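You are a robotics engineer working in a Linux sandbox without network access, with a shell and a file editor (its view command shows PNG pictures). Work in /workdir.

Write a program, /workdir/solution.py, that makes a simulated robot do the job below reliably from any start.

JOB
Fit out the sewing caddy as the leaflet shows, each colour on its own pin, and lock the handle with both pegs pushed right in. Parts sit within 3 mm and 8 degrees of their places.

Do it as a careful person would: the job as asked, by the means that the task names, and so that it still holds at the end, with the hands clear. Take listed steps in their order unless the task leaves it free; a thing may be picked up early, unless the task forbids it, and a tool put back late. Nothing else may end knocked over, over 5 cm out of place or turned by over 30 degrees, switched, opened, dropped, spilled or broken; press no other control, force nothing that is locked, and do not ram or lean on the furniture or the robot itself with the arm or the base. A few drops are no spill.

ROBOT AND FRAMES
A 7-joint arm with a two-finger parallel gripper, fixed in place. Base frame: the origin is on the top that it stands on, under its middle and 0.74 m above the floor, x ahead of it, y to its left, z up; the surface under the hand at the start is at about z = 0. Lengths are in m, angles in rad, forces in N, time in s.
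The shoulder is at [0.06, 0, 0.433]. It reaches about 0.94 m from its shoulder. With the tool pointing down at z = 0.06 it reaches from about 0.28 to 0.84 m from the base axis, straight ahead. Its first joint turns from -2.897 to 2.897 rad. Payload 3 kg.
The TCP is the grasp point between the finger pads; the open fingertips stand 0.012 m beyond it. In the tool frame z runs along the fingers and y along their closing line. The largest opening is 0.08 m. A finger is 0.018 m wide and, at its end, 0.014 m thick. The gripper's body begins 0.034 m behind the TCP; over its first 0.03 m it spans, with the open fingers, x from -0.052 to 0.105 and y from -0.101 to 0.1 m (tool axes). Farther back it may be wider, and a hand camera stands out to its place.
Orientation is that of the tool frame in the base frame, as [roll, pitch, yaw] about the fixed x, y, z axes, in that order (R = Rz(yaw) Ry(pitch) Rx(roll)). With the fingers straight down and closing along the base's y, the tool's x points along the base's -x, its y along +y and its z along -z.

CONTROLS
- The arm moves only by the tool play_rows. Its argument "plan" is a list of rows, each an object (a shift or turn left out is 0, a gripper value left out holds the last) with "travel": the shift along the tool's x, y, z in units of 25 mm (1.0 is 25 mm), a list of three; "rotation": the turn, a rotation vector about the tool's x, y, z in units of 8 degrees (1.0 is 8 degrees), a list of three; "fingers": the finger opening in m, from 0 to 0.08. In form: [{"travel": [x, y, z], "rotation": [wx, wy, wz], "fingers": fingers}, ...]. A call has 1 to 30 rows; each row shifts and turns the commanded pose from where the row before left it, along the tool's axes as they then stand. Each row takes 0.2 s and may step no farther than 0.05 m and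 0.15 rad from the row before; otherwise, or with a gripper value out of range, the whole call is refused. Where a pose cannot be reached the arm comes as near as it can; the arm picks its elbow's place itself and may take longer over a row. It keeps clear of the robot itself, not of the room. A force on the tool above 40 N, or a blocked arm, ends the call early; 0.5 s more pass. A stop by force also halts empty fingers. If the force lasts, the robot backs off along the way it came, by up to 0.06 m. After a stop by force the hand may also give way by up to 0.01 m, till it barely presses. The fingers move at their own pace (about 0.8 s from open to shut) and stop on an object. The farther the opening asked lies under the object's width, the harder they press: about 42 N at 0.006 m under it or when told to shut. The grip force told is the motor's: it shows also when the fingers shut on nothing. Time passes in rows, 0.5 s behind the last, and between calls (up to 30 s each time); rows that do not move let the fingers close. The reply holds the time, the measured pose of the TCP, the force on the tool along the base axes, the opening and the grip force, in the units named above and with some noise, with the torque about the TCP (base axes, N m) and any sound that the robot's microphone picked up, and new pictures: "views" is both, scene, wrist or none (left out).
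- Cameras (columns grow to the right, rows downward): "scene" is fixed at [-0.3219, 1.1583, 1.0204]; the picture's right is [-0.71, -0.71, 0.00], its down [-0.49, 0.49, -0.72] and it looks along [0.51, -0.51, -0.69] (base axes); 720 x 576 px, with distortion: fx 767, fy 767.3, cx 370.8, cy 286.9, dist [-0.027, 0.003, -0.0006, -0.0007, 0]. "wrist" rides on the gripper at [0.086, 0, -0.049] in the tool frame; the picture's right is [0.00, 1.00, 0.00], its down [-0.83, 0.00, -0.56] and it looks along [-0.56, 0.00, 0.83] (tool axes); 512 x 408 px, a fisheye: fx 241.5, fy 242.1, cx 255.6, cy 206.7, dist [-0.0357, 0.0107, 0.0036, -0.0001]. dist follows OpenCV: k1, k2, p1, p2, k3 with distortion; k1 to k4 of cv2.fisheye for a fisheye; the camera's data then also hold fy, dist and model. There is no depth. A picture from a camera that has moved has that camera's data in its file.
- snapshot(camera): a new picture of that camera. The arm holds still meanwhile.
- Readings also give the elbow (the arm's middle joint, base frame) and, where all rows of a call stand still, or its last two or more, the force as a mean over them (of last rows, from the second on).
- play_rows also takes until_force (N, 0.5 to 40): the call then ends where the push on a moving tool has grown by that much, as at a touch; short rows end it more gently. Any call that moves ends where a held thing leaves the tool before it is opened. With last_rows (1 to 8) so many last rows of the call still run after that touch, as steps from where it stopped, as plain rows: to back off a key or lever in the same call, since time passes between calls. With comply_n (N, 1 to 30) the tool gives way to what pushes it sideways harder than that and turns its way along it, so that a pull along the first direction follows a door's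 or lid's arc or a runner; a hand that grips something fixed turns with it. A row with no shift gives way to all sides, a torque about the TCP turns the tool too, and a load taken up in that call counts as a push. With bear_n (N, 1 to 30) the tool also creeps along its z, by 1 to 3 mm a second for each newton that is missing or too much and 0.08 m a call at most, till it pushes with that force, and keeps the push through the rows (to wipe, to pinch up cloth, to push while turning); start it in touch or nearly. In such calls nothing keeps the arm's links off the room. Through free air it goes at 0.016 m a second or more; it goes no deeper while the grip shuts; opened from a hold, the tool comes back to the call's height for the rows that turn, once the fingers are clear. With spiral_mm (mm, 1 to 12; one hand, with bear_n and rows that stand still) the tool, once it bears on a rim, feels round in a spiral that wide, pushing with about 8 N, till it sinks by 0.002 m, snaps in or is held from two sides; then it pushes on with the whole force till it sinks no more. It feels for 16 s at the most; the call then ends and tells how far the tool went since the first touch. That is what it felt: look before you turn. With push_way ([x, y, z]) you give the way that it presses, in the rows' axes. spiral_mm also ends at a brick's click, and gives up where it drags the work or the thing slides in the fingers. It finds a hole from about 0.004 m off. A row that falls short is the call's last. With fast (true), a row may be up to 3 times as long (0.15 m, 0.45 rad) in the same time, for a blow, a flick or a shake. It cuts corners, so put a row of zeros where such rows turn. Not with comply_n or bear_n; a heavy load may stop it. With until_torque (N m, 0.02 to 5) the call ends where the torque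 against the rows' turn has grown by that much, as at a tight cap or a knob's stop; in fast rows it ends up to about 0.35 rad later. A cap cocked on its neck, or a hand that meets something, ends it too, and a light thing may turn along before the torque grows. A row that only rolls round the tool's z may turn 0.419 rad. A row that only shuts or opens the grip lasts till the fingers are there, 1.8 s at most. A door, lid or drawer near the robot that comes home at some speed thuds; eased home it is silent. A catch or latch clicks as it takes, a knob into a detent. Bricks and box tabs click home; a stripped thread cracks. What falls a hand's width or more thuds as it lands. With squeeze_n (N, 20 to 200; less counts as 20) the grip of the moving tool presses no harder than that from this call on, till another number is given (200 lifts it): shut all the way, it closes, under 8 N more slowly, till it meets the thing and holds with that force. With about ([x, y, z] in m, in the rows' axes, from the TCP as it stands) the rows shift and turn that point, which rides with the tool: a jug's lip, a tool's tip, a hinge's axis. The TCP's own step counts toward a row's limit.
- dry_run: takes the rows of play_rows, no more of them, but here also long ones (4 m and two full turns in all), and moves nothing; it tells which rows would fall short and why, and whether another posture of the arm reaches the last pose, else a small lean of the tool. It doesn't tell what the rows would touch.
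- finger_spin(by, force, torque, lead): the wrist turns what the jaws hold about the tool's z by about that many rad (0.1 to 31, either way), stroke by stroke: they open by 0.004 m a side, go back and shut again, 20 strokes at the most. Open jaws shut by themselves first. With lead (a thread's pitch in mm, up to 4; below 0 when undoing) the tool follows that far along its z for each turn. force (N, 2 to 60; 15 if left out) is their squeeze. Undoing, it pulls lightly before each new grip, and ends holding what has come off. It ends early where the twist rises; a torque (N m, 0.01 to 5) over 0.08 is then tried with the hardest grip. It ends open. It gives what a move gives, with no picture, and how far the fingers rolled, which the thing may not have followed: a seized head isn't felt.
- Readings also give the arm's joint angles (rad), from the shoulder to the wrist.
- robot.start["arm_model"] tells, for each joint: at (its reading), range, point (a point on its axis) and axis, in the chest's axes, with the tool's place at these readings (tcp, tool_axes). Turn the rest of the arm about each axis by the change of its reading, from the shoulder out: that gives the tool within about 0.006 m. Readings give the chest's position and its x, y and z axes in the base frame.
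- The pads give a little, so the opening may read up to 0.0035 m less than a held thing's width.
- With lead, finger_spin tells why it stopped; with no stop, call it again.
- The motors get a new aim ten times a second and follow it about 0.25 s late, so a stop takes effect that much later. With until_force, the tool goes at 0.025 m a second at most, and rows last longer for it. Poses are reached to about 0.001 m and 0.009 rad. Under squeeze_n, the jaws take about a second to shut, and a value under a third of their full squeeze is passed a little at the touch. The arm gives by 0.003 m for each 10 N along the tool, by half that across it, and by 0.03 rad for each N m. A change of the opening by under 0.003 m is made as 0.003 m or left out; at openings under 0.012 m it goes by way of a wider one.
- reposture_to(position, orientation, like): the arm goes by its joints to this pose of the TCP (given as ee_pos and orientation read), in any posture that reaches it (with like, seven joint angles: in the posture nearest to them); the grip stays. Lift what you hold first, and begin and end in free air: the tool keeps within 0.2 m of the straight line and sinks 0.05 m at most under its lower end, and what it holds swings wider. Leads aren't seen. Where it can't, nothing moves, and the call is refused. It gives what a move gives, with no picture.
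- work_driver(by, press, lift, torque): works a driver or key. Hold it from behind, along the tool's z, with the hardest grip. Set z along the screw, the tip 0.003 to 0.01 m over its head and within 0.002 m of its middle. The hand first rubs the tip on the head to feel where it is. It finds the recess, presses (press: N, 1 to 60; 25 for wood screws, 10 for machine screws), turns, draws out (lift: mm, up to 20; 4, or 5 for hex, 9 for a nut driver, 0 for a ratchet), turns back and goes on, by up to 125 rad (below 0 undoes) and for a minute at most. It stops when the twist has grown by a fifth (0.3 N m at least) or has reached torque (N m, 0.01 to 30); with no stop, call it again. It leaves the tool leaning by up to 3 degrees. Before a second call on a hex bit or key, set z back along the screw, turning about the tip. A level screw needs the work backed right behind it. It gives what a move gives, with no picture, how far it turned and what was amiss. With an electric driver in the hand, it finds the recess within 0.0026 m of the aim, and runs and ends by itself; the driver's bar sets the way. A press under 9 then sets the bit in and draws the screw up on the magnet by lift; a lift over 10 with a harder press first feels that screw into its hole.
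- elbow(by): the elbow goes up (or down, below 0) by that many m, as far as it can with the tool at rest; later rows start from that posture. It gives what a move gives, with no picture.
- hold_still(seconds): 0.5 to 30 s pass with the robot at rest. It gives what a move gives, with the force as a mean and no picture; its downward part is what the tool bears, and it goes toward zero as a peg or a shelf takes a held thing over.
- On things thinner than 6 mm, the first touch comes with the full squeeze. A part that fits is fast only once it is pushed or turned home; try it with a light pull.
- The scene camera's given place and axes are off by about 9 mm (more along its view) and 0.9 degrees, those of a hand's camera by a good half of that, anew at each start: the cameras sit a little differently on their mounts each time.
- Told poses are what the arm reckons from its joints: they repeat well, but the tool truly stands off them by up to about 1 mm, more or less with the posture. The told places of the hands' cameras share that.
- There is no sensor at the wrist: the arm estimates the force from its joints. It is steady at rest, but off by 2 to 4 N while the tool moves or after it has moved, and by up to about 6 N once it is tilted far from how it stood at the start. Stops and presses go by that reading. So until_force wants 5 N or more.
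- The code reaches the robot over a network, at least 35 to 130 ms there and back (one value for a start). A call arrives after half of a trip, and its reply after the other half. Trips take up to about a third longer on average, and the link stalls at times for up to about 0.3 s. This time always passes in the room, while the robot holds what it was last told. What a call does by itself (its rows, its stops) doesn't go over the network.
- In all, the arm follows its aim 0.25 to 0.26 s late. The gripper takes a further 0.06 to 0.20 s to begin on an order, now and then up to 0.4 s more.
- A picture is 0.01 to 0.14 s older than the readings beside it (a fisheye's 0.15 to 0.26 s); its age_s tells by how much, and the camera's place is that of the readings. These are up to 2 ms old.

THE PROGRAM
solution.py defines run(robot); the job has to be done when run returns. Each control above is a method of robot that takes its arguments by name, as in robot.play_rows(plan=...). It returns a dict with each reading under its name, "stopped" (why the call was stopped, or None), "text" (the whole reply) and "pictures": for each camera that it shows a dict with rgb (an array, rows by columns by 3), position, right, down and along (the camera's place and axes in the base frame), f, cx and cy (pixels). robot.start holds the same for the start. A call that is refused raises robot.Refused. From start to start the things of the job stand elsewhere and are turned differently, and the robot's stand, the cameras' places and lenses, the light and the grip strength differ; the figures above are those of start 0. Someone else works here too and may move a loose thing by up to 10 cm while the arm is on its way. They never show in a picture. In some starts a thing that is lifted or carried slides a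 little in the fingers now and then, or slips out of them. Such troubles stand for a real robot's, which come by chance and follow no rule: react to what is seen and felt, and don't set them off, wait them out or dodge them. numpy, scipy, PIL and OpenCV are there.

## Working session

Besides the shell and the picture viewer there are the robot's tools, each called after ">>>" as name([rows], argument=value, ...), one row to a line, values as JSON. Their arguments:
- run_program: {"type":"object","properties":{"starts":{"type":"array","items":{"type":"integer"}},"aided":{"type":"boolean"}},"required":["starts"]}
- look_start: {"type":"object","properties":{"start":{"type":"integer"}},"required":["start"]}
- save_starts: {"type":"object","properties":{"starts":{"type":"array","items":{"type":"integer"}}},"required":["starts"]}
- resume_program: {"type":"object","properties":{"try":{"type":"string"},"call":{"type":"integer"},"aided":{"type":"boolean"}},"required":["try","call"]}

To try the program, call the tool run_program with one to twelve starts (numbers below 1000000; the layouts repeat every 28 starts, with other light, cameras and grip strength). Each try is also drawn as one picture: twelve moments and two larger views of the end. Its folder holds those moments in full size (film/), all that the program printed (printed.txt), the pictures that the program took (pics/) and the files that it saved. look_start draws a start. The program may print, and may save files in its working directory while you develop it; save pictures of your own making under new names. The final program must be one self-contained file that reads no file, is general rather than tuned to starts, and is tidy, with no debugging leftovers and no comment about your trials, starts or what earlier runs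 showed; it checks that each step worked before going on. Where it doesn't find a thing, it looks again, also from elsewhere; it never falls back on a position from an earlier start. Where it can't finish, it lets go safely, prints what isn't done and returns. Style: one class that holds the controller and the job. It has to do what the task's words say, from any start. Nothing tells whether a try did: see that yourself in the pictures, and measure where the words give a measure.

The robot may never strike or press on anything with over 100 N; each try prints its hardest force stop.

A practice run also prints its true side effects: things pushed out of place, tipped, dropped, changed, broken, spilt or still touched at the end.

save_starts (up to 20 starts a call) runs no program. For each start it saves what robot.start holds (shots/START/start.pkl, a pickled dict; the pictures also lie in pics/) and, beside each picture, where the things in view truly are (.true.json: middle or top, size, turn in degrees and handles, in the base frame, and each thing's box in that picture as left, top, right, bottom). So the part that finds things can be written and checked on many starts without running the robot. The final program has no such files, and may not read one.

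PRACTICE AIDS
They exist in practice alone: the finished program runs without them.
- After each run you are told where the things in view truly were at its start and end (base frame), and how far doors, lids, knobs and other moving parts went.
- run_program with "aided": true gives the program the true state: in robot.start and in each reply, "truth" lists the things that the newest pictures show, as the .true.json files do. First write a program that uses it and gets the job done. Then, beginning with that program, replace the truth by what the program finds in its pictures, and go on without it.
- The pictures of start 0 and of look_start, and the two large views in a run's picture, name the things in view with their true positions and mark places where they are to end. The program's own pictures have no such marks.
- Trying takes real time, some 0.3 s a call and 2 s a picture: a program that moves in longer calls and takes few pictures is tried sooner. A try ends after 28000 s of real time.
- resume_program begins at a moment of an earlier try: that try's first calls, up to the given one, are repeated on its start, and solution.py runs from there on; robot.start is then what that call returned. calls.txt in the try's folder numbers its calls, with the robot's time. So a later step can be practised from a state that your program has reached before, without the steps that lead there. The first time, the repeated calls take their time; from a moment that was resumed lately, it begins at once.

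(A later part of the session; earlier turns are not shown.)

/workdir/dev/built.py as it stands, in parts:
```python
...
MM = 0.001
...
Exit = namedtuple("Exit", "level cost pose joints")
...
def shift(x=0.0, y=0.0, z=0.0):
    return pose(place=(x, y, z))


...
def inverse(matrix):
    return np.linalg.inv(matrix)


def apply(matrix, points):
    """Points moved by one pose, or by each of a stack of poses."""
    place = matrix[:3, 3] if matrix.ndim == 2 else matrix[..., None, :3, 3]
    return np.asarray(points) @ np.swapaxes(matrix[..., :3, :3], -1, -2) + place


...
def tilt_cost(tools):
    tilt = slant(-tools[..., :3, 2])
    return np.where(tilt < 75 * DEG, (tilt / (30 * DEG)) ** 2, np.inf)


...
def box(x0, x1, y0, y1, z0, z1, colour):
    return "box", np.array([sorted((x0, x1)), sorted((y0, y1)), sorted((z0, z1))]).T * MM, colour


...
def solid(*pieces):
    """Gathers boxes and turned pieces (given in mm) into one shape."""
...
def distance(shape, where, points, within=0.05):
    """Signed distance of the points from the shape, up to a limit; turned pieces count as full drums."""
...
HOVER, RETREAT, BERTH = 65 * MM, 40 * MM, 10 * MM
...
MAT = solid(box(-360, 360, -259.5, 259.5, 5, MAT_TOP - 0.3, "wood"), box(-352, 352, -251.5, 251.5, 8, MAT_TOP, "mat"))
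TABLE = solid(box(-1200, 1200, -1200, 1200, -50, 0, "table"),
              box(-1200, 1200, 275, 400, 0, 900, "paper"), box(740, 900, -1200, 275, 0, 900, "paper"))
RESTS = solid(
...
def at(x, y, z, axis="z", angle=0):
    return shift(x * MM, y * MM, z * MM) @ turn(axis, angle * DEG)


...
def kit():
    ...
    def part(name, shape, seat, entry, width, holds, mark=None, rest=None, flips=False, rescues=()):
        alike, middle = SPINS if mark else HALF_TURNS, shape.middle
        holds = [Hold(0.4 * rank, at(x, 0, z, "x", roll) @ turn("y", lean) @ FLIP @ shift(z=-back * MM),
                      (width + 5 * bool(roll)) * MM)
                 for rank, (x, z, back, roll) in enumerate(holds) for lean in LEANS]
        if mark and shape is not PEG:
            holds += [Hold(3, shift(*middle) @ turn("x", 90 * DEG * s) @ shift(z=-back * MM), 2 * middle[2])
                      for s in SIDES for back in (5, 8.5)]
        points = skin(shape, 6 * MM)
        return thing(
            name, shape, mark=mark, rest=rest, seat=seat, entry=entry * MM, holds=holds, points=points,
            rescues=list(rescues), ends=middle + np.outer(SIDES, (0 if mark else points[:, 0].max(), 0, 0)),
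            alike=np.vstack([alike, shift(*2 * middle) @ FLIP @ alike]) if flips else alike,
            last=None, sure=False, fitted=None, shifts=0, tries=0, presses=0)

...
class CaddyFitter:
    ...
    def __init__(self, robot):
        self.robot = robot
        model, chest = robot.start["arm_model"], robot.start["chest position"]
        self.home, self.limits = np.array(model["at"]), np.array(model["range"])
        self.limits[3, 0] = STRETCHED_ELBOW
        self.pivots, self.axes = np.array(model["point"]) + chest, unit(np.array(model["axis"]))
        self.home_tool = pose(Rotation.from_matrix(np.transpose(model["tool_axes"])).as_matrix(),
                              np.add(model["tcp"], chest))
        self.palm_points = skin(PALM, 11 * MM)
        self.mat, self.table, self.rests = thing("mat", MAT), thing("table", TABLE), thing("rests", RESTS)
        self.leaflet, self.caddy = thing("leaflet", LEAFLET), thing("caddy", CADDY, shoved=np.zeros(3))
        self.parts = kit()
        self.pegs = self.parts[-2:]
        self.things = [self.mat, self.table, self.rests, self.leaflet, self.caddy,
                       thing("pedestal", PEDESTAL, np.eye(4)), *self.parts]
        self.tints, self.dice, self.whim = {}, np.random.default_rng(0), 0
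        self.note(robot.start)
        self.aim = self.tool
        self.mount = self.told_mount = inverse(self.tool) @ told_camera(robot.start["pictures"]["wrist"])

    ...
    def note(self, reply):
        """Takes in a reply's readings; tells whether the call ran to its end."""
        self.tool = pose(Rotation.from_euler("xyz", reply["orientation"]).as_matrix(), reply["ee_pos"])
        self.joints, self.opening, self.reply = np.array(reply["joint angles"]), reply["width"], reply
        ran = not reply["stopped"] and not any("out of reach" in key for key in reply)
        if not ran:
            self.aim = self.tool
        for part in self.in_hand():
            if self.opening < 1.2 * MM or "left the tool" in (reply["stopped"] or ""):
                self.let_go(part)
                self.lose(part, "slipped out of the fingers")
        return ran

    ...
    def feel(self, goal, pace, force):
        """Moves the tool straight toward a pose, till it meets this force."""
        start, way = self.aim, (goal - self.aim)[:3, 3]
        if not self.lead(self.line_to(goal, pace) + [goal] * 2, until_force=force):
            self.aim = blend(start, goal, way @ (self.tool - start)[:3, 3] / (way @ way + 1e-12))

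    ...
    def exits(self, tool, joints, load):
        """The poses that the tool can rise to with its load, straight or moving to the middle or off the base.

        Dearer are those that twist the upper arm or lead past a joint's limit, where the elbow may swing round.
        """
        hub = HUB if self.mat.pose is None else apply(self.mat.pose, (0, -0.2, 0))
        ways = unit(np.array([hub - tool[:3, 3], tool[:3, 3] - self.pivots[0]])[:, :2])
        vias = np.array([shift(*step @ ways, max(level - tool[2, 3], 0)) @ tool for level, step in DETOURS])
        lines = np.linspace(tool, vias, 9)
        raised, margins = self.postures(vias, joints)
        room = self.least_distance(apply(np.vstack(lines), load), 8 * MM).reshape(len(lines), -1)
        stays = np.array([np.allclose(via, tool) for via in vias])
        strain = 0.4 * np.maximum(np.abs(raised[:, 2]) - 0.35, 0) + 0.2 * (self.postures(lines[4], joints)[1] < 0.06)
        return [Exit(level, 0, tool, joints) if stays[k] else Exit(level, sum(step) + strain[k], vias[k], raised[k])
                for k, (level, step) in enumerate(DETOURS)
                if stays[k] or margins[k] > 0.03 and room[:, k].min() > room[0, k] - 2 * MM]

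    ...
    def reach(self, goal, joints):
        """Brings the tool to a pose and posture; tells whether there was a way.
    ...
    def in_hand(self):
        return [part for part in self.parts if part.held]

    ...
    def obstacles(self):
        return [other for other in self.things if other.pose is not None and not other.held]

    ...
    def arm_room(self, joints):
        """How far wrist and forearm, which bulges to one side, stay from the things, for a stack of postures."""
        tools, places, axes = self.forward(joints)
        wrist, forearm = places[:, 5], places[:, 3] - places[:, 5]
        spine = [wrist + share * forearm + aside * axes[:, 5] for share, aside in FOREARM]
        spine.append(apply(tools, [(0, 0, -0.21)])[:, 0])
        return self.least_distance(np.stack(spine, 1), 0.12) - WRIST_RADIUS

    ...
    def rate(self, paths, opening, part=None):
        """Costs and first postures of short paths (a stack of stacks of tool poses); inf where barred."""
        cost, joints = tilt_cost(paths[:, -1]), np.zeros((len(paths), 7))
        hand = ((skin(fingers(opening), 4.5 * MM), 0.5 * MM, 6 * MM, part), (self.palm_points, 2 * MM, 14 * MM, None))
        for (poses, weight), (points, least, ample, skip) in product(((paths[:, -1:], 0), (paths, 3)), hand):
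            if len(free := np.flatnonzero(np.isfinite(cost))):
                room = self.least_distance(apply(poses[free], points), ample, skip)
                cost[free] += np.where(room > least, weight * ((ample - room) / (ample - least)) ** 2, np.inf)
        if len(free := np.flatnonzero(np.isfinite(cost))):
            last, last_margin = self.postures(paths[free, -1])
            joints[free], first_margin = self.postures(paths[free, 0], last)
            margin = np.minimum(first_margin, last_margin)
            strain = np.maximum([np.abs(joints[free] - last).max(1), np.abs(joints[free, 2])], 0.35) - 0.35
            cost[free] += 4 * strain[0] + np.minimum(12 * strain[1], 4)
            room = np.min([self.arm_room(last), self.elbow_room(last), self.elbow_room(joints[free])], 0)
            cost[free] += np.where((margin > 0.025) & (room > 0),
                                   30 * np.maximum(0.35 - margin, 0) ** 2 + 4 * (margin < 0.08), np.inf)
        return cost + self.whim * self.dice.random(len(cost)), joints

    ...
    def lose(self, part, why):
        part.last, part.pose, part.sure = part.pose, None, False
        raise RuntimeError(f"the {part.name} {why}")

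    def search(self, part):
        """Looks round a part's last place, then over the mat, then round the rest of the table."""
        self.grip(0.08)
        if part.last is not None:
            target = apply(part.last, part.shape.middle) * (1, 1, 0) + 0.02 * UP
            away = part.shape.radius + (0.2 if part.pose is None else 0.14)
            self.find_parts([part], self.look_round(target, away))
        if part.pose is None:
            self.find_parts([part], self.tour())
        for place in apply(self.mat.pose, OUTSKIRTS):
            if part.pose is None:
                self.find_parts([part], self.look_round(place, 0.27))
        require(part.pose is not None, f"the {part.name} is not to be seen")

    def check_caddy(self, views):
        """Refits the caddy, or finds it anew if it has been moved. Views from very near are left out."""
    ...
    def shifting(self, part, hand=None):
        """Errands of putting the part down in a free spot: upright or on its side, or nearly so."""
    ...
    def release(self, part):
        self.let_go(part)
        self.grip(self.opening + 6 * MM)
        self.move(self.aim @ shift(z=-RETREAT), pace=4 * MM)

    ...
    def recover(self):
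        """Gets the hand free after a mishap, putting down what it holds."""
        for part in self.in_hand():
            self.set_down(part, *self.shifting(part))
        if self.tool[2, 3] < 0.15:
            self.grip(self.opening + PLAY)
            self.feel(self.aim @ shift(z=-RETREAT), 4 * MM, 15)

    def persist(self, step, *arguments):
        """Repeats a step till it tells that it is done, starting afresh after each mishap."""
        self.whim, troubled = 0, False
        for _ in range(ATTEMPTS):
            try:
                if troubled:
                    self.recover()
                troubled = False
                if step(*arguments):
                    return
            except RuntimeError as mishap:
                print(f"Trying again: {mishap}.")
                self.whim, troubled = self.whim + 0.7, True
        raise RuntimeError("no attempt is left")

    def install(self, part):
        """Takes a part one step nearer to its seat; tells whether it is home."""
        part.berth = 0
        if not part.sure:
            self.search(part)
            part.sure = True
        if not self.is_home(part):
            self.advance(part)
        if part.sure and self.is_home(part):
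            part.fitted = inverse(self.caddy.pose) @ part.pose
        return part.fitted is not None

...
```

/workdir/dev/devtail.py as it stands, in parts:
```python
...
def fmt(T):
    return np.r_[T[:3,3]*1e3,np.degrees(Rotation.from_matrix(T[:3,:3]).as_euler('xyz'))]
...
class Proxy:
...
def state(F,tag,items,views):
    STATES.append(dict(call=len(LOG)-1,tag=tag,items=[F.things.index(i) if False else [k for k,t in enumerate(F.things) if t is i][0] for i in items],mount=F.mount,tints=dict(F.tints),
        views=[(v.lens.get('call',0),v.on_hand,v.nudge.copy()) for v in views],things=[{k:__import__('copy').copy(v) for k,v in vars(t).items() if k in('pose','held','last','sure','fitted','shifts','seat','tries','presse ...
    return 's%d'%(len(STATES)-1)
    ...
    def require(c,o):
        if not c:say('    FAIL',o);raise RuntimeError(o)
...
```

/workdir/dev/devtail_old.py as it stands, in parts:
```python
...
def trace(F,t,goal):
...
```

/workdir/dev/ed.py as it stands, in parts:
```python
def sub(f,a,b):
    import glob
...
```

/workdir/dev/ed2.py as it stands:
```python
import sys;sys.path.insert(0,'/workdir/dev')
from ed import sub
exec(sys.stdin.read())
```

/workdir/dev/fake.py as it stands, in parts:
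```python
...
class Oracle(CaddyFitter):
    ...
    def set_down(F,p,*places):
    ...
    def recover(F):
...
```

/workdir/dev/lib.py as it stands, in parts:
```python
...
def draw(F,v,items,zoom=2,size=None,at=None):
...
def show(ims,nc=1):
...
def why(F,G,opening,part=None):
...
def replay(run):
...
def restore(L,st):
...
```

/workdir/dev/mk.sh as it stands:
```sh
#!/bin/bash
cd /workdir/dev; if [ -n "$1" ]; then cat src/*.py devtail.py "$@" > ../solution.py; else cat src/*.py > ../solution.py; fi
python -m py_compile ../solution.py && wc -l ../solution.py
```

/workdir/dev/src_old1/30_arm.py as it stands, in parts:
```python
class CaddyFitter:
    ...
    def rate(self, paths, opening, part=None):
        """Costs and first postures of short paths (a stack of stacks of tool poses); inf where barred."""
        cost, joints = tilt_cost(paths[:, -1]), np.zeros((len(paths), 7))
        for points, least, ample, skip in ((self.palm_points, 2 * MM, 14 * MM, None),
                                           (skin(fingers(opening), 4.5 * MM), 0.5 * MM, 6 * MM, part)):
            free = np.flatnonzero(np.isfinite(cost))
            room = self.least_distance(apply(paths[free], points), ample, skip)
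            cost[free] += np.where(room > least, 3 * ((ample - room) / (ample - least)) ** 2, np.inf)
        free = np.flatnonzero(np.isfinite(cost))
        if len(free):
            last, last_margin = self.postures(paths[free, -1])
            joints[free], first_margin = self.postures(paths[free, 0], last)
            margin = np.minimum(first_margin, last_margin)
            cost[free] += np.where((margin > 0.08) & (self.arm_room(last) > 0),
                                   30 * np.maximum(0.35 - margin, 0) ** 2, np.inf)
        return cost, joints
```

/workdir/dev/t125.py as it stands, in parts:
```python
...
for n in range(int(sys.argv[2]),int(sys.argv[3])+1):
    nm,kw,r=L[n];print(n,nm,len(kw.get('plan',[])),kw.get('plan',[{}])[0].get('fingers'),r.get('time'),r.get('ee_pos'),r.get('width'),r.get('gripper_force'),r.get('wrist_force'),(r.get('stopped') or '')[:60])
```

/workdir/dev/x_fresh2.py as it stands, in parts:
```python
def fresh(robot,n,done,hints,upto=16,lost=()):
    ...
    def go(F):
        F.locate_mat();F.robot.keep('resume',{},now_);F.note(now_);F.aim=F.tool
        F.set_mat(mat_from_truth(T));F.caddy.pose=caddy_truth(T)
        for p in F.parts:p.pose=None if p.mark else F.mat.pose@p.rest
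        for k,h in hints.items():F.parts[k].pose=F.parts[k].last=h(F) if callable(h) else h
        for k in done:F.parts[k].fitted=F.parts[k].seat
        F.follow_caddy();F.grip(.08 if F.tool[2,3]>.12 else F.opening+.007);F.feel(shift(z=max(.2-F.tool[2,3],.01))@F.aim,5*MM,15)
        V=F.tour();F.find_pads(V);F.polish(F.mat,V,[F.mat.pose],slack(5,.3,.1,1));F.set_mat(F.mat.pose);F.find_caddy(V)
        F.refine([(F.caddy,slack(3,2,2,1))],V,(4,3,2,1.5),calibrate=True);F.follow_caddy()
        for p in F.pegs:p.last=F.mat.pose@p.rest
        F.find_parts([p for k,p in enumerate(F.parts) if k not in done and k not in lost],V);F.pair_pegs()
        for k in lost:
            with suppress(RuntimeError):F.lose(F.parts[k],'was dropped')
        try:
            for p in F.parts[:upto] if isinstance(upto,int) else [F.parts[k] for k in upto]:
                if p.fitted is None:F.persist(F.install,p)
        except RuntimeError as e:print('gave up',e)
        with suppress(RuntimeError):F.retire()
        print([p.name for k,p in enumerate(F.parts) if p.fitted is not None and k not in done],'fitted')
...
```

>>> resume_program(try="051_start1004", call=551, aided=true)

```text
start 1004: the program ran to its end; ended at 1844 s after 104 calls; force stops 0; side effects: none; picture: runs/053_start1004/film.png
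truly, at the start (base frame, m): sewing caddy middle [0.246, 0.438, 0.038], turned -8.0 degrees; long divider middle [0.433, 0.5, 0.027], turned -90.0 degrees; cross divider middle [0.373, 0.775, 0.027], turned 0.0 degrees; cross divider middle [0.373, 0.715, 0.027], turned 0.0 degrees; red cotton reel middle [0.384, 0.235, 0.035], turned 69.0 degrees; orange cotton reel middle [0.302, 0.285, 0.035], turned -174.0 degrees; yellow cotton reel middle [0.441, 0.205, 0.035], turned 51.0 degrees; green cotton reel middle [0.363, 0.29, 0.035], turned -90.0 degrees; blue cotton reel middle [0.26, 0.1, 0.014], turned -3.0 degrees; purple cotton reel middle [0.429, 0.292, 0.035], turned 22.0 degrees; wound bobbin middle [0.289, 0.183, 0.015], turned -9.0 degrees; pincushion middle [0.213, 0.185, 0.038], turned -90.0 degrees; needle case middle [0.428, 0.16, 0.046], turned -90.0 degrees; steel thimble middle [0.374, 0.16, 0.021], turned -41.0 degrees; carrying handle middle [0.328, 0.838, 0.072], turned 0.0 degrees; locking peg middle [0.159, 0.729, 0.013], turned 177.0 degrees
truly, at the end (base frame, m): sewing caddy middle [0.246, 0.438, 0.038], turned -8.0 degrees; long divider middle [0.246, 0.438, 0.043], turned -8.0 degrees; cross divider middle [0.204, 0.444, 0.041], turned -98.0 degrees; cross divider middle [0.288, 0.432, 0.045], turned -98.0 degrees; red cotton reel middle [0.15, 0.494, 0.047], turned 136.0 degrees; orange cotton reel middle [0.188, 0.489, 0.048], turned 159.0 degrees; yellow cotton reel middle [0.232, 0.483, 0.05], turned -41.0 degrees; green cotton reel middle [0.27, 0.478, 0.052], turned -22.0 degrees; blue cotton reel middle [0.247, 0.657, 0.023], turned 90.0 degrees; purple cotton reel middle [0.429, 0.292, 0.035], turned 22.0 degrees; wound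 bobbin middle [0.289, 0.183, 0.015], turned -8.0 degrees; pincushion middle [0.213, 0.185, 0.038], turned -90.0 degrees; needle case middle [0.428, 0.16, 0.046], turned -90.0 degrees; steel thimble middle [0.374, 0.16, 0.021], turned -41.0 degrees; carrying handle middle [0.453, 0.559, 0.072], turned -90.0 degrees; locking peg middle [0.158, 0.728, 0.013], turned 177.0 degrees
Trying again: the blue reel cannot be got at.
Trying again: the blue reel cannot be got at.
Trying again: the blue reel cannot be got at.
gave up no attempt is left
[] fitted
```

View /workdir/pics/a.png

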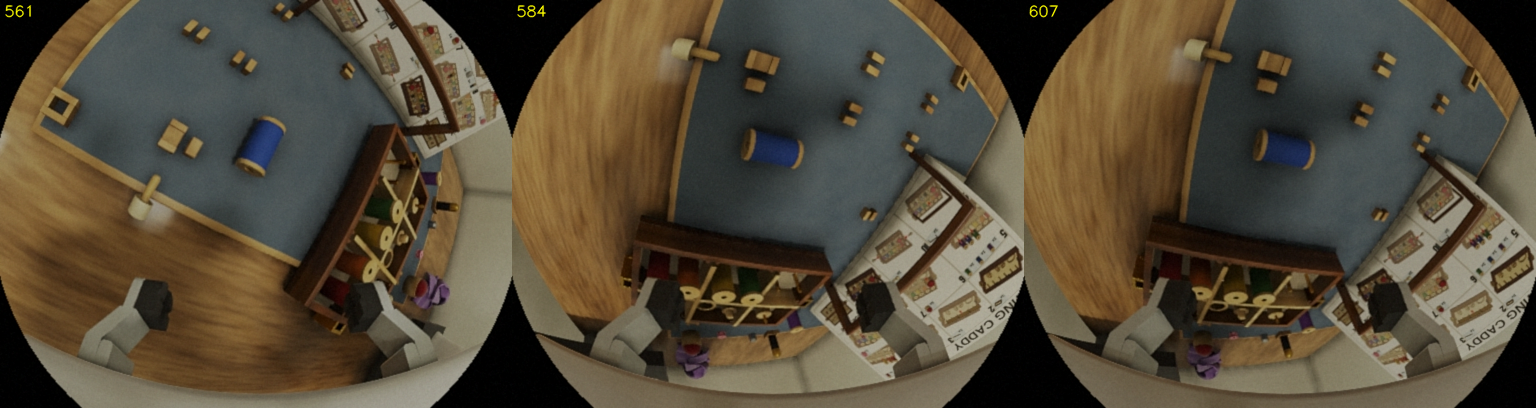

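```bash
cd /workdir/dev; grep -v "None$" ../runs/053_start1004/trace.txt | cut -c1-230 | sed -n '12,60p'
```

```text
== blue reel #38 t1610 s2
  search blue reel #38 t1610 s3
    found s4 cpu 3
      blue reel 0.57 err[ 1.1 -0.7  0.1] tilt 90/90
  plan blue reel cpu 3 cost 11.6 hold [  2.   0.  47. 180.  30.   0.] pick cost 7.8 tilt 60 errand 0.0
  plan blue reel cpu 3 cost 11.6 hold [  2.   0.  47. 180.  30.   0.] pick cost 7.8 tilt 60 errand 0.0
  take blue reel #51 t1668 s5
    track blue reel  0.44 err[ 1.1 -0.   0.2] tilt 90/90 s6
      #57 play_rows stopped in row 18: the force on the tool changed by as much as was ask  F [-2.6, 0.9, 1.2]
    LOSE blue reel cannot be got at #57 t1695 s7
  recover #57 t1695
== blue reel #59 t1699 s8
  search blue reel #59 t1699 s9
    found s10 cpu 3
      blue reel 0.50 err[ 1.  -0.7  0. ] tilt 90/90
  plan blue reel cpu 3 cost 12.4 hold [  2.   0.  47. 180.  30.   0.] pick cost 8.0 tilt 60 errand 0.0
  plan blue reel cpu 5 cost 12.4 hold [  2.   0.  47. 180.  30.   0.] pick cost 8.1 tilt 60 errand 0.0
  take blue reel #73 t1727 s11
    track blue reel  0.44 err[ 1.2 -0.2  0.1] tilt 90/90 s12
      #79 play_rows stopped in row 18: the force on the tool changed by as much as was ask  F [-0.4, 0.8, 2.9]
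    LOSE blue reel cannot be got at #79 t1756 s13
  recover #79 t1756
== blue reel #81 t1760 s14
  search blue reel #81 t1760 s15
    found s16 cpu 3
      blue reel 0.50 err[ 1.  -0.6 -0.1] tilt 90/90
  plan blue reel cpu 3 cost 12.1 hold [  2.   0.  47. 180.  30.   0.] pick cost 8.1 tilt 60 errand 0.0
  plan blue reel cpu 18 cost 13.2 hold [  2.   0.  47. 180.  30.   0.] pick cost 9.0 tilt 60 errand 0.0
  take blue reel #95 t1790 s17
    track blue reel  0.45 err[ 1.3 -0.1  0. ] tilt 90/90 s18
      #101 play_rows stopped in row 18: the force on the tool changed by as much as was ask  F [-1.4, 1.1, 3.1]
    LOSE blue reel cannot be got at #101 t1832 s19
  recover #101 t1832
END #105 t1844 cpu 173 rss 744
```

```bash
cd /workdir/dev; cat > t136.py <<'E'
from lib import *
L,S=replay('053_1004');F,V,(p,)=restore(L,S[6])
for n in range(54,60):r=L[n][2];print(n,L[n][0],r['ee_pos'],r['width'],r['wrist_force'],r['torque'],np.round(r['joint angles'],2))
print(fmt(inverse(F.mat.pose)@p.pose))
G=F.tool@shift(z=HOVER);print(fmt(G),fmt(inverse(F.mat.pose)@G));print(why(F,G,F.opening,p))
F.note(L[57][2]);G=F.tool;print(fmt(inverse(F.mat.pose)@G),fmt(inverse(p.pose)@G));print(why(F,G,F.opening,p),F.arm_room(F.joints[None]))
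for o in F.obstacles():
    P=apply(G,F.palm_points);d=distance(o.shape,o.pose,P,.03)
    if d.min()<.03:print(o.name,d.min()*1e3,F.palm_points[d.argmin()]*1e3,apply(inverse(F.mat.pose),P[d.argmin()])*1e3)
show([cv2.imread(f) for f in sorted(glob.glob('/workdir/runs/051_start1004/film/*'))[10:11]]+[draw(F,V[0],[p],1.4)],2)
E
OMP_NUM_THREADS=1 python t136.py
```

```text
54 play_rows [0.1706, 0.6569, 0.0575] 0.0362 [-0.9, 1.5, 2.5] [-0.12, 0.58, -0.17] [ 1.63  1.13 -0.01  1.42 -1.21  1.17 -0.65]
55 play_rows [0.1705, 0.6569, 0.0576] 0.0362 [-0.8, 1.3, 2.3] [-0.1, 0.56, -0.17] [ 1.63  1.13 -0.01  1.42 -1.21  1.17 -0.65]
56 play_rows [0.1986, 0.6571, 0.0414] 0.0362 [-2.0, 0.6, 2.7] [-0.08, 0.55, 0.03] [ 1.6   1.17 -0.03  1.38 -1.23  1.13 -0.65]
57 play_rows [0.222, 0.658, 0.027] 0.0362 [-2.6, 0.9, 1.2] [-0.29, 0.55, -0.34] [ 1.57  1.21 -0.04  1.35 -1.24  1.09 -0.66]
58 play_rows [0.2219, 0.658, 0.027] 0.0432 [-2.7, 0.9, 0.8] [-0.28, 0.5, -0.34] [ 1.57  1.21 -0.04  1.35 -1.24  1.09 -0.66]
59 play_rows [0.1881, 0.6584, 0.0471] 0.0432 [-1.2, 1.0, 2.4] [0.09, 0.53, -0.32] [ 1.61  1.15 -0.02  1.4  -1.22  1.14 -0.66]
[-158.73 -195.95   23.93   53.39   89.94  143.21]
[ 226.72  656.61   24.98 -179.91  -59.87   -0.4 ] [-158.19 -191.36   25.71 -179.81  -59.92   89.69]
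m0.51 q4 1.35 palm/mat 2@[-41  17 -43]; palm/table 2@[-52  17 -43]
[-159.56 -196.08   27.73 -179.88  -59.24   89.98] [ -3.81   0.84  -0.13   0.31 -30.8  179.85]
m0.52 q4 1.36 palm/mat 0@[-52  17 -43]; palm/table 5@[-52  17 -43] [0.06]
mat 0.1015430512332216 [-52.  17. -43.] [-142.49 -259.6     5.03]
table 5.025120679912585 [-52.  17. -43.] [-142.49 -259.6     5.03]
rests 19.10117122034309 [-20.   -73.11 -34.  ] [-232.62 -235.64   28.02]
caddy 14.043764968951562 [-20. 101. -87.] [ -58.41 -280.92   54.94]
blue reel 28.651802208337667 [ 10.   0. -34.] [-159.5  -220.18   53.72]
peg 14.147815566091387 [-20.   -73.11 -34.  ] [-232.62 -235.64   28.02]
```

View /workdir/pics/a.png

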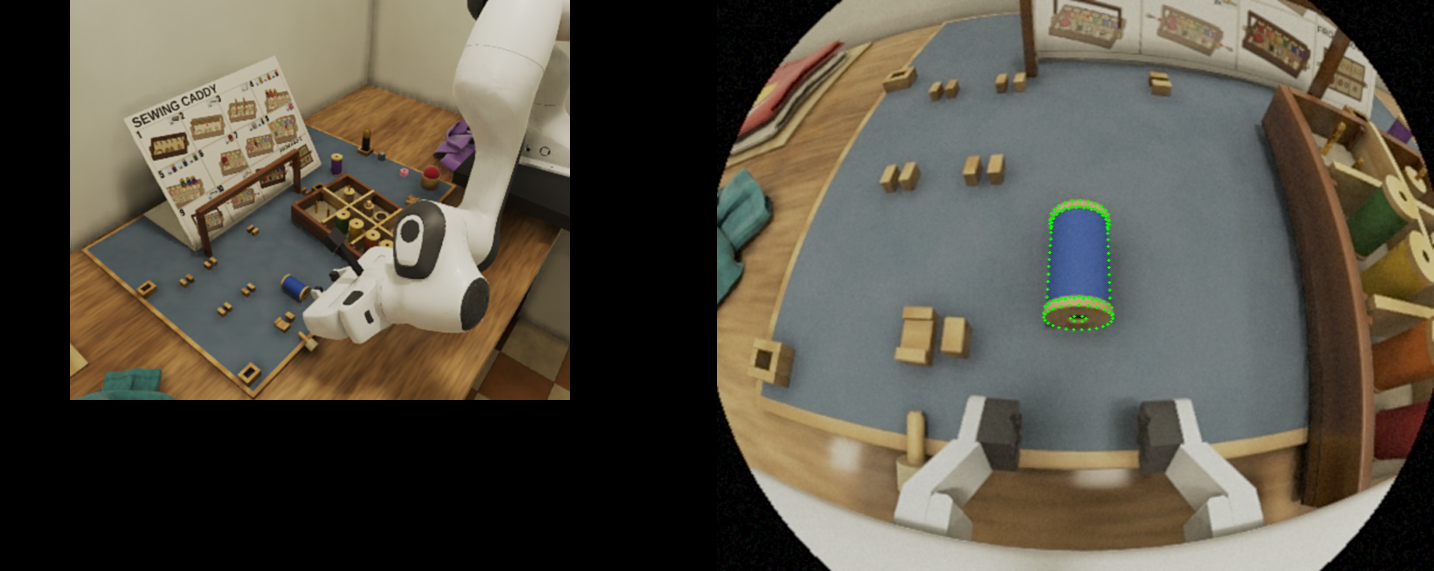

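```bash
cd /workdir/dev; python ed2.py <<'E'
sub('20_','''TABLE = solid(box(-1200, 1200, -1200, 1200, -50, 0, "table"),
''','''TABLE = solid(box(-1200, 1200, -1200, 1200, -50, 0, "table"), box(-360, 360, -259.5, 259.5, -50, 6, "table"),
''')
sub('20_','last=None, sure=False, fitted=None,','last=None, sure=False, lost=False, fitted=None,')
sub('30_','self.tints, self.dice, self.whim = {}, np.random.default_rng(0), 0','self.tints, self.dice, self.mishaps = {}, np.random.default_rng(0), []')
sub('30_','''        """Costs and first postures of short paths (a stack of stacks of tool poses); inf where barred."""
        cost, joints = tilt_cost(paths[:, -1]), np.zeros((len(paths), 7))
''','''        """Costs and first postures of short paths (a stack of stacks of tool poses); inf where barred.

        Each mishap makes the paths that end like it dearer, and leaves more to chance.
        """
        cost, joints = tilt_cost(paths[:, -1]), np.zeros((len(paths), 7))
        for mishap in self.mishaps:
            off = inverse(mishap) @ paths[:, -1]
            cost += 3 * ((norm(off[:, :3, 3], axis=1) < 20 * MM) & (np.trace(off[:, :3, :3], 0, 1, 2) > 2.8))
            cost += 0.6 * self.dice.random(len(cost))
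''')
sub('30_','return cost + self.whim * self.dice.random(len(cost)), joints','return cost, joints')
sub('30_','''        Dearer are those that twist the upper arm or lead past a joint's limit, where the elbow may swing round.
''','''        Dearer are those that twist the upper arm or lead past a joint's limit, where the elbow may swing round,
        and those that raise a part so far out that it could fall out of reach.
''')
sub('30_','''        return [Exit(level, 0, tool, joints) if stays[k]''','''        strain += 2 * np.maximum(norm((vias[:, :3, 3] - self.pivots[0])[:, :2], axis=1) - 0.68, 0) * len(self.in_hand())
        return [Exit(level, 0, tool, joints) if stays[k]''')
sub('45_','part.last, part.pose, part.sure = part.pose, None, False','part.last, part.pose, part.sure, part.lost = part.pose, None, False, True')
sub('45_','''        require(part.pose is not None, f"the {part.name} is not to be seen")
''','''        require(part.pose is not None, f"the {part.name} is not to be seen")
        part.sure, part.lost = True, False
''')
sub('70_','''        """Gets the hand free after a mishap, putting down what it holds."""
        for part in self.in_hand():
            self.set_down(part, *self.shifting(part))
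''','''        """Gets the hand free after a mishap. What it holds is put down in a free spot, or else straight below."""
        for part in self.in_hand():
            with suppress(RuntimeError):
                self.set_down(part, *self.shifting(part))
        for part in self.in_hand():
            self.feel(shift(z=-self.tool[2, 3]) @ self.aim, 4 * MM, 6)
            self.release(part)
            part.last, part.lost = part.pose, True
''')
sub('70_','''        self.whim, troubled = 0, False
''','''        self.mishaps, troubled = [], False
''')
sub('70_','''                self.whim, troubled = self.whim + 0.7, True
''','''                self.mishaps, troubled = self.mishaps + [self.tool], True
''')
sub('70_','''        """Takes a part one step nearer to its seat; tells whether it is home."""
        part.berth = 0
        if not part.sure:
            self.search(part)
            part.sure = True
''','''        """Takes a part one step nearer to its seat, once all that was lost is found; tells whether it is home."""
        part.berth = 0
        for other in self.parts:
            if other.lost or other is part and not part.sure:
                self.search(other)
''')
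sub('70_','''        try:
            self.recover()
        except RuntimeError:
            for part in self.in_hand():
                self.feel(shift(z=-self.tool[2, 3]) @ self.aim, 4 * MM, 6)
                self.release(part)
''','''        self.recover()
''')
E
sed -i "s/'presses','shoved','berth')/'presses','shoved','berth','lost')/" devtail.py; grep -n "whim" src/*.py fake.py lib.py devtail.py
cat > x_case.py <<'E'
def run(robot):
    x,y,z=robot.start['ee_pos'];print(robot.start['ee_pos'],robot.start['orientation'],robot.start['stopped'])
    fresh(robot,1000,[0,1],{13:at(x*1e3,-278,z*1e3-118,'z',90)},[2,13],lost=[13])
E
python - <<'E'
s=open('/workdir/dev/x_fresh2.py').read()
s=s.replace("for k in done:F.parts[k].fitted=F.parts[k].seat","""if 1 in done and 2 not in done:
            a,b=F.parts[1:3]
        for k in done:F.parts[k].fitted=F.parts[k].seat""") if False else s
open('/workdir/dev/x_fresh2.py','w').write(s)
E
./mk.sh x_fresh2.py x_case.py
```

```text
1935 ../solution.py
```

>>> resume_program(try="051_start1000", call=93, aided=true)

```text
start 1000: the program ran to its end; ended at 1743 s after 418 calls; force stops 0; side effects: none; picture: runs/054_start1000/film.png
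truly, at the start (base frame, m): sewing caddy middle [0.5, -0.228, 0.042], turned 180.0 degrees; long divider middle [0.5, -0.383, 0.027], turned 180.0 degrees; cross divider middle [0.775, -0.323, 0.027], turned -90.0 degrees; cross divider middle [0.715, -0.323, 0.027], turned -90.0 degrees; red cotton reel middle [0.157, -0.324, 0.035], turned -24.0 degrees; orange cotton reel middle [0.39, -0.007, 0.026], turned -22.0 degrees; yellow cotton reel middle [0.225, -0.388, 0.035], turned 180.0 degrees; green cotton reel middle [0.355, -0.074, 0.026], turned -161.0 degrees; blue cotton reel middle [0.185, -0.221, 0.035], turned 75.0 degrees; purple cotton reel middle [0.264, -0.225, 0.035], turned 135.0 degrees; wound bobbin middle [0.148, -0.271, 0.015], turned 66.0 degrees; pincushion middle [0.185, -0.163, 0.038], turned 180.0 degrees; needle case middle [0.16, -0.378, 0.046], turned 180.0 degrees; steel thimble middle [0.071, -0.224, 0.01], turned 74.0 degrees; carrying handle middle [0.838, -0.278, 0.072], turned -90.0 degrees; locking peg middle [0.775, -0.064, 0.009], turned 179.0 degrees
truly, at the end (base frame, m): sewing caddy middle [0.537, -0.208, 0.042], turned -178.0 degrees; long divider middle [0.537, -0.208, 0.047], turned -178.0 degrees; cross divider middle [0.579, -0.207, 0.047], turned 92.0 degrees; cross divider middle [0.496, -0.21, 0.047], turned -88.0 degrees; orange cotton reel middle [0.39, -0.007, 0.026], turned -22.0 degrees; green cotton reel middle [0.355, -0.074, 0.026], turned -161.0 degrees; blue cotton reel middle [0.185, -0.221, 0.035], turned 75.0 degrees; purple cotton reel middle [0.264, -0.225, 0.035], turned 135.0 degrees; wound bobbin middle [0.148, -0.271, 0.015], turned 66.0 degrees; pincushion middle [0.185, -0.163, 0.038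], turned 180.0 degrees; steel thimble middle [0.071, -0.224, 0.01], turned 74.0 degrees; carrying handle middle [0.905, -0.304, 0.017], turned -73.0 degrees; locking peg middle [0.775, -0.064, 0.009], turned 179.0 degrees; locking peg middle [0.313, -0.158, 0.018], turned 37.0 degrees; small t-shirt middle [1.039, -0.211, 0.031], its own corners (two of the hem, then the upper outer ends) [[1.035, -0.132, 0.001], [1.043, -0.204, 0.001], [0.942, -0.259, 0.001], [1.116, -0.157, 0.001]], the middle of its top edge [1.017, -0.295, 0.005], 20% lying open; caddy board middle [0.5, -0.368, 0.012], turned -180.0 degrees
[0.7993, -0.2768, 0.2429] [-3.129, 0.178, 1.864] the held thing left the tool; the commanded pose is now the measured one
Trying again: the handle cannot be got at.
gave up no attempt is left
['cross divider'] fitted
```

```bash
cd /workdir; ls runs | tail -5; wc -l runs/054_start1000/trace.txt; cut -c1-220 runs/054_start1000/trace.txt | head -150
```

```text
051_start1005
051_start1006
051_start1007
053_start1004
054_start1000
297 runs/054_start1000/trace.txt
      #1 resume the held thing left the tool; the commanded pose is now the measured o  F [-2.0, -4.1, 3.3]
    caddy err[-0.1 -1.6 -0.5] tilt 0/0 dyaw -0.1 s0
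    found s1 cpu 74
      cross divider 0.59 err[ 0.1 -2.1 -0.3] tilt 2/0 dyaw 0.0
      red reel 0.56 err[-0.5 -1.  -0. ] tilt 0/0
      orange reel 0.52 err[-0.2 -1.5 -0.8] tilt 180/0
      yellow reel 0.58 err[-0.7 -1.   0. ] tilt 0/0
      green reel 0.55 err[ 0.1 -0.9 -0.5] tilt 180/0
      blue reel 0.54 err[-0.7 -1.2 -0.3] tilt 180/0
      purple reel 0.53 err[-0.6 -1.2 -0.4] tilt 0/0
      pincushion 0.52 err[-0.5 -0.7 -0.6] tilt 0/0
      thimble 0.29 err[-0.9 -0.8 -0.7] tilt 94/92
      needle case 0.35 err[-0.6 -0.9  0.1] tilt 0/0
      bobbin 0.46 err[-0.7 -1.  -0.5] tilt 180/0
      peg 0.45 err[-462.   -95.1    8.6] tilt 93/175
      peg 0.31 err[ 0.9 -0.6 -1.8] tilt 92/175
    LOSE handle was dropped #41 t333 s2
== cross divider #41 t333 s3
  search handle #41 t333 s4
    found s5 cpu 35
      handle 0.50 err[-14.2  -5.5  -0.2] tilt 93/92 dyaw -0.1
  plan cross divider cpu 0 cost 0.0 hold [ 18.   0.  33. 180.   0.   0.] pick cost 0.0 tilt 2 errand 0.0
  take cross divider #54 t388 s6
    track cross divider  0.60 err[-0.  -2.1 -0.3] tilt 2/0 dyaw -0.0 s7
    width 5.3 force 36.1
  insert cross divider #62 t440 s8
    track caddy  0.53 err[-0.5 -0.9 -0.3] tilt 0/0 dyaw -0.1 s9
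    track cross divider held 0.59 err[-0.6 -0.1 -0.5] tilt 1/0 dyaw 0.0 s10
    track caddy  0.53 err[-0.5 -0.8 -0.2] tilt 0/0 dyaw -0.0 s11
    track cross divider held 0.63 err[-0.8 -0.4  0. ] tilt 0/1 dyaw -0.0 s12
      #71 play_rows stopped in row 6: the force on the tool changed by as much as was aske  F [-0.1, 1.5, 3.4]
    release #73 t474 off [0.7 0.4 0.3] F [-3.6, 0.4, 10.0]
    track caddy  0.56 err[-0.1 -0.9 -0.3] tilt 0/0 dyaw -0.1 s13
    seat cross divider 0.60 [0.5 0.5 1.4] err[ 0.2 -0.3  0. ] tilt 1/0 dyaw -0.1 s14
  -> True cpu 49
== handle #80 t488 s15
  plan handle cpu 0 None
  plan handle cpu 14 None
  make_way handle #80 t488 s16
  plan handle cpu 0 None
  plan handle cpu 14 None
  plan handle cpu 0 None
  plan handle cpu 14 None
  plan handle cpu 0 None
  plan handle cpu 14 None
  plan handle cpu 0 None
  plan handle cpu 14 None
    shove_cost [45.  0.  0.] inf cpu 0
    shove_cost [ 0. 45.  0.] 17.7 cpu 38
    shove_cost [-45.   0.   0.] 15.4 cpu 33
    shove_cost [ -0. -45.   0.] 58.4 cpu 35
  shove [-45.   0.   0.] #80 t488 [  -0.1 -140.6    9.2   -0.1   -0.     0. ] s17
    caddy err[-0.  -1.  -0.8] tilt 0/0 dyaw -0.1 s18
   -> [ -42.2 -139.7    8.7   -0.1    0.     0. ]
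  -> False cpu 278
== handle #100 t567 s19
  search handle #100 t567 s20
    found s21 cpu 1
      handle 0.50 err[-14.3  -5.1   0. ] tilt 93/92 dyaw -0.3
  plan handle cpu 0 None
  plan handle cpu 13 None
  make_way handle #110 t595 s22
  plan handle cpu 0 None
  plan handle cpu 13 None
  plan handle cpu 0 None
  plan handle cpu 13 None
  plan handle cpu 0 None
  plan handle cpu 14 None
  plan handle cpu 0 None
  plan handle cpu 13 None
    shove_cost [87.1  0.   0. ] inf cpu 0
    shove_cost [ 0.  14.7  0. ] 13.3 cpu 31
    shove_cost [-2.8  0.   0. ] inf cpu 0
    shove_cost [ -0.  -16.7   0. ] 15.6 cpu 31
  shove [ 0.  14.7  0. ] #110 t595 [ -42.2 -139.7    8.7   -0.1    0.     0. ] s23
    caddy err[ 0.  -1.5 -0.9] tilt 0/0 dyaw -0.2 s24
   -> [ -42.3 -127.2    8.6   -0.1    0.    -0. ]
  -> False cpu 234
== handle #130 t676 s25
  search handle #130 t676 s26
    found s27 cpu 1
      handle 0.50 err[-14.2  -5.    0. ] tilt 93/92 dyaw -0.3
  plan handle cpu 0 None
  plan handle cpu 13 None
  make_way handle #140 t703 s28
  plan handle cpu 0 None
  plan handle cpu 13 None
  plan handle cpu 0 None
  plan handle cpu 13 None
  plan handle cpu 0 None
  plan handle cpu 13 None
  plan handle cpu 0 None
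  plan handle cpu 13 None
    shove_cost [85.2  0.   0. ] inf cpu 0
    shove_cost [0.  2.1 0. ] inf cpu 0
    shove_cost [-0.7  0.   0. ] inf cpu 0
    shove_cost [ -0. -29.   0.] 15.6 cpu 32
  shove [ -0. -29.   0.] #140 t703 [ -42.3 -127.2    8.6   -0.1    0.    -0. ] s29
    caddy err[ 0.1 -1.6 -0.8] tilt 0/0 dyaw -0.3 s30
   -> [ -41.3 -151.     8.8   -0.2    0.    -0.2]
  -> False cpu 199
== handle #160 t784 s31
  search handle #160 t784 s32
    found s33 cpu 1
      handle 0.50 err[-14.4  -5.   -0. ] tilt 93/92 dyaw -0.3
  plan handle cpu 0 None
  plan handle cpu 13 None
  make_way handle #170 t811 s34
  plan handle cpu 0 None
  plan handle cpu 13 None
  plan handle cpu 0 None
  plan handle cpu 13 None
  plan handle cpu 0 None
  plan handle cpu 13 None
  plan handle cpu 0 None
  plan handle cpu 13 None
    shove_cost [85.  0.  0.] inf cpu 1
    shove_cost [ 0.  28.5  0. ] 13.5 cpu 32
    shove_cost [-2.6  0.   0. ] inf cpu 0
    shove_cost [-0.  -7.7  0. ] inf cpu 0
  shove [ 0.  28.5  0. ] #170 t811 [ -41.3 -151.     8.8   -0.2    0.    -0.2] s35
    caddy err[-0.5 -0.9 -0.8] tilt 0/0 dyaw -0.1 s36
   -> [ -40.8 -123.7    8.6   -0.1    0.1    0. ]
  -> False cpu 200
== handle #190 t894 s37
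  search handle #190 t894 s38
    found s39 cpu 1
      handle 0.50 err[-14.5  -5.   -0.1] tilt 92/92 dyaw -0.3
  plan handle cpu 0 None
  plan handle cpu 13 None
  make_way handle #200 t921 s40
  plan handle cpu 0 None
  plan handle cpu 12 None
  plan handle cpu 0 None
  plan handle cpu 13 None
  plan handle cpu 0 None
  plan handle cpu 13 None
  plan handle cpu 0 None
  plan handle cpu 13 None
    shove_cost [82.5  0.   0. ] inf cpu 0
    shove_cost [0.  2.1 0. ] inf cpu 0
    shove_cost [-0.9  0.   0. ] inf cpu 0
    shove_cost [ -0. -36.   0.] 16.1 cpu 32
  shove [ -0. -36.   0.] #200 t921 [ -40.8 -123.7    8.6   -0.1    0.1    0. ] s41
    caddy err[-0.1 -1.6 -0.9] tilt 0/0 dyaw 0.4 s42
   -> [ -40.1 -157.     8.7   -0.1    0.1    0.5]
  -> False cpu 195
== handle #220 t1004 s43
  search handle #220 t1004 s44
    found s45 cpu 1
```

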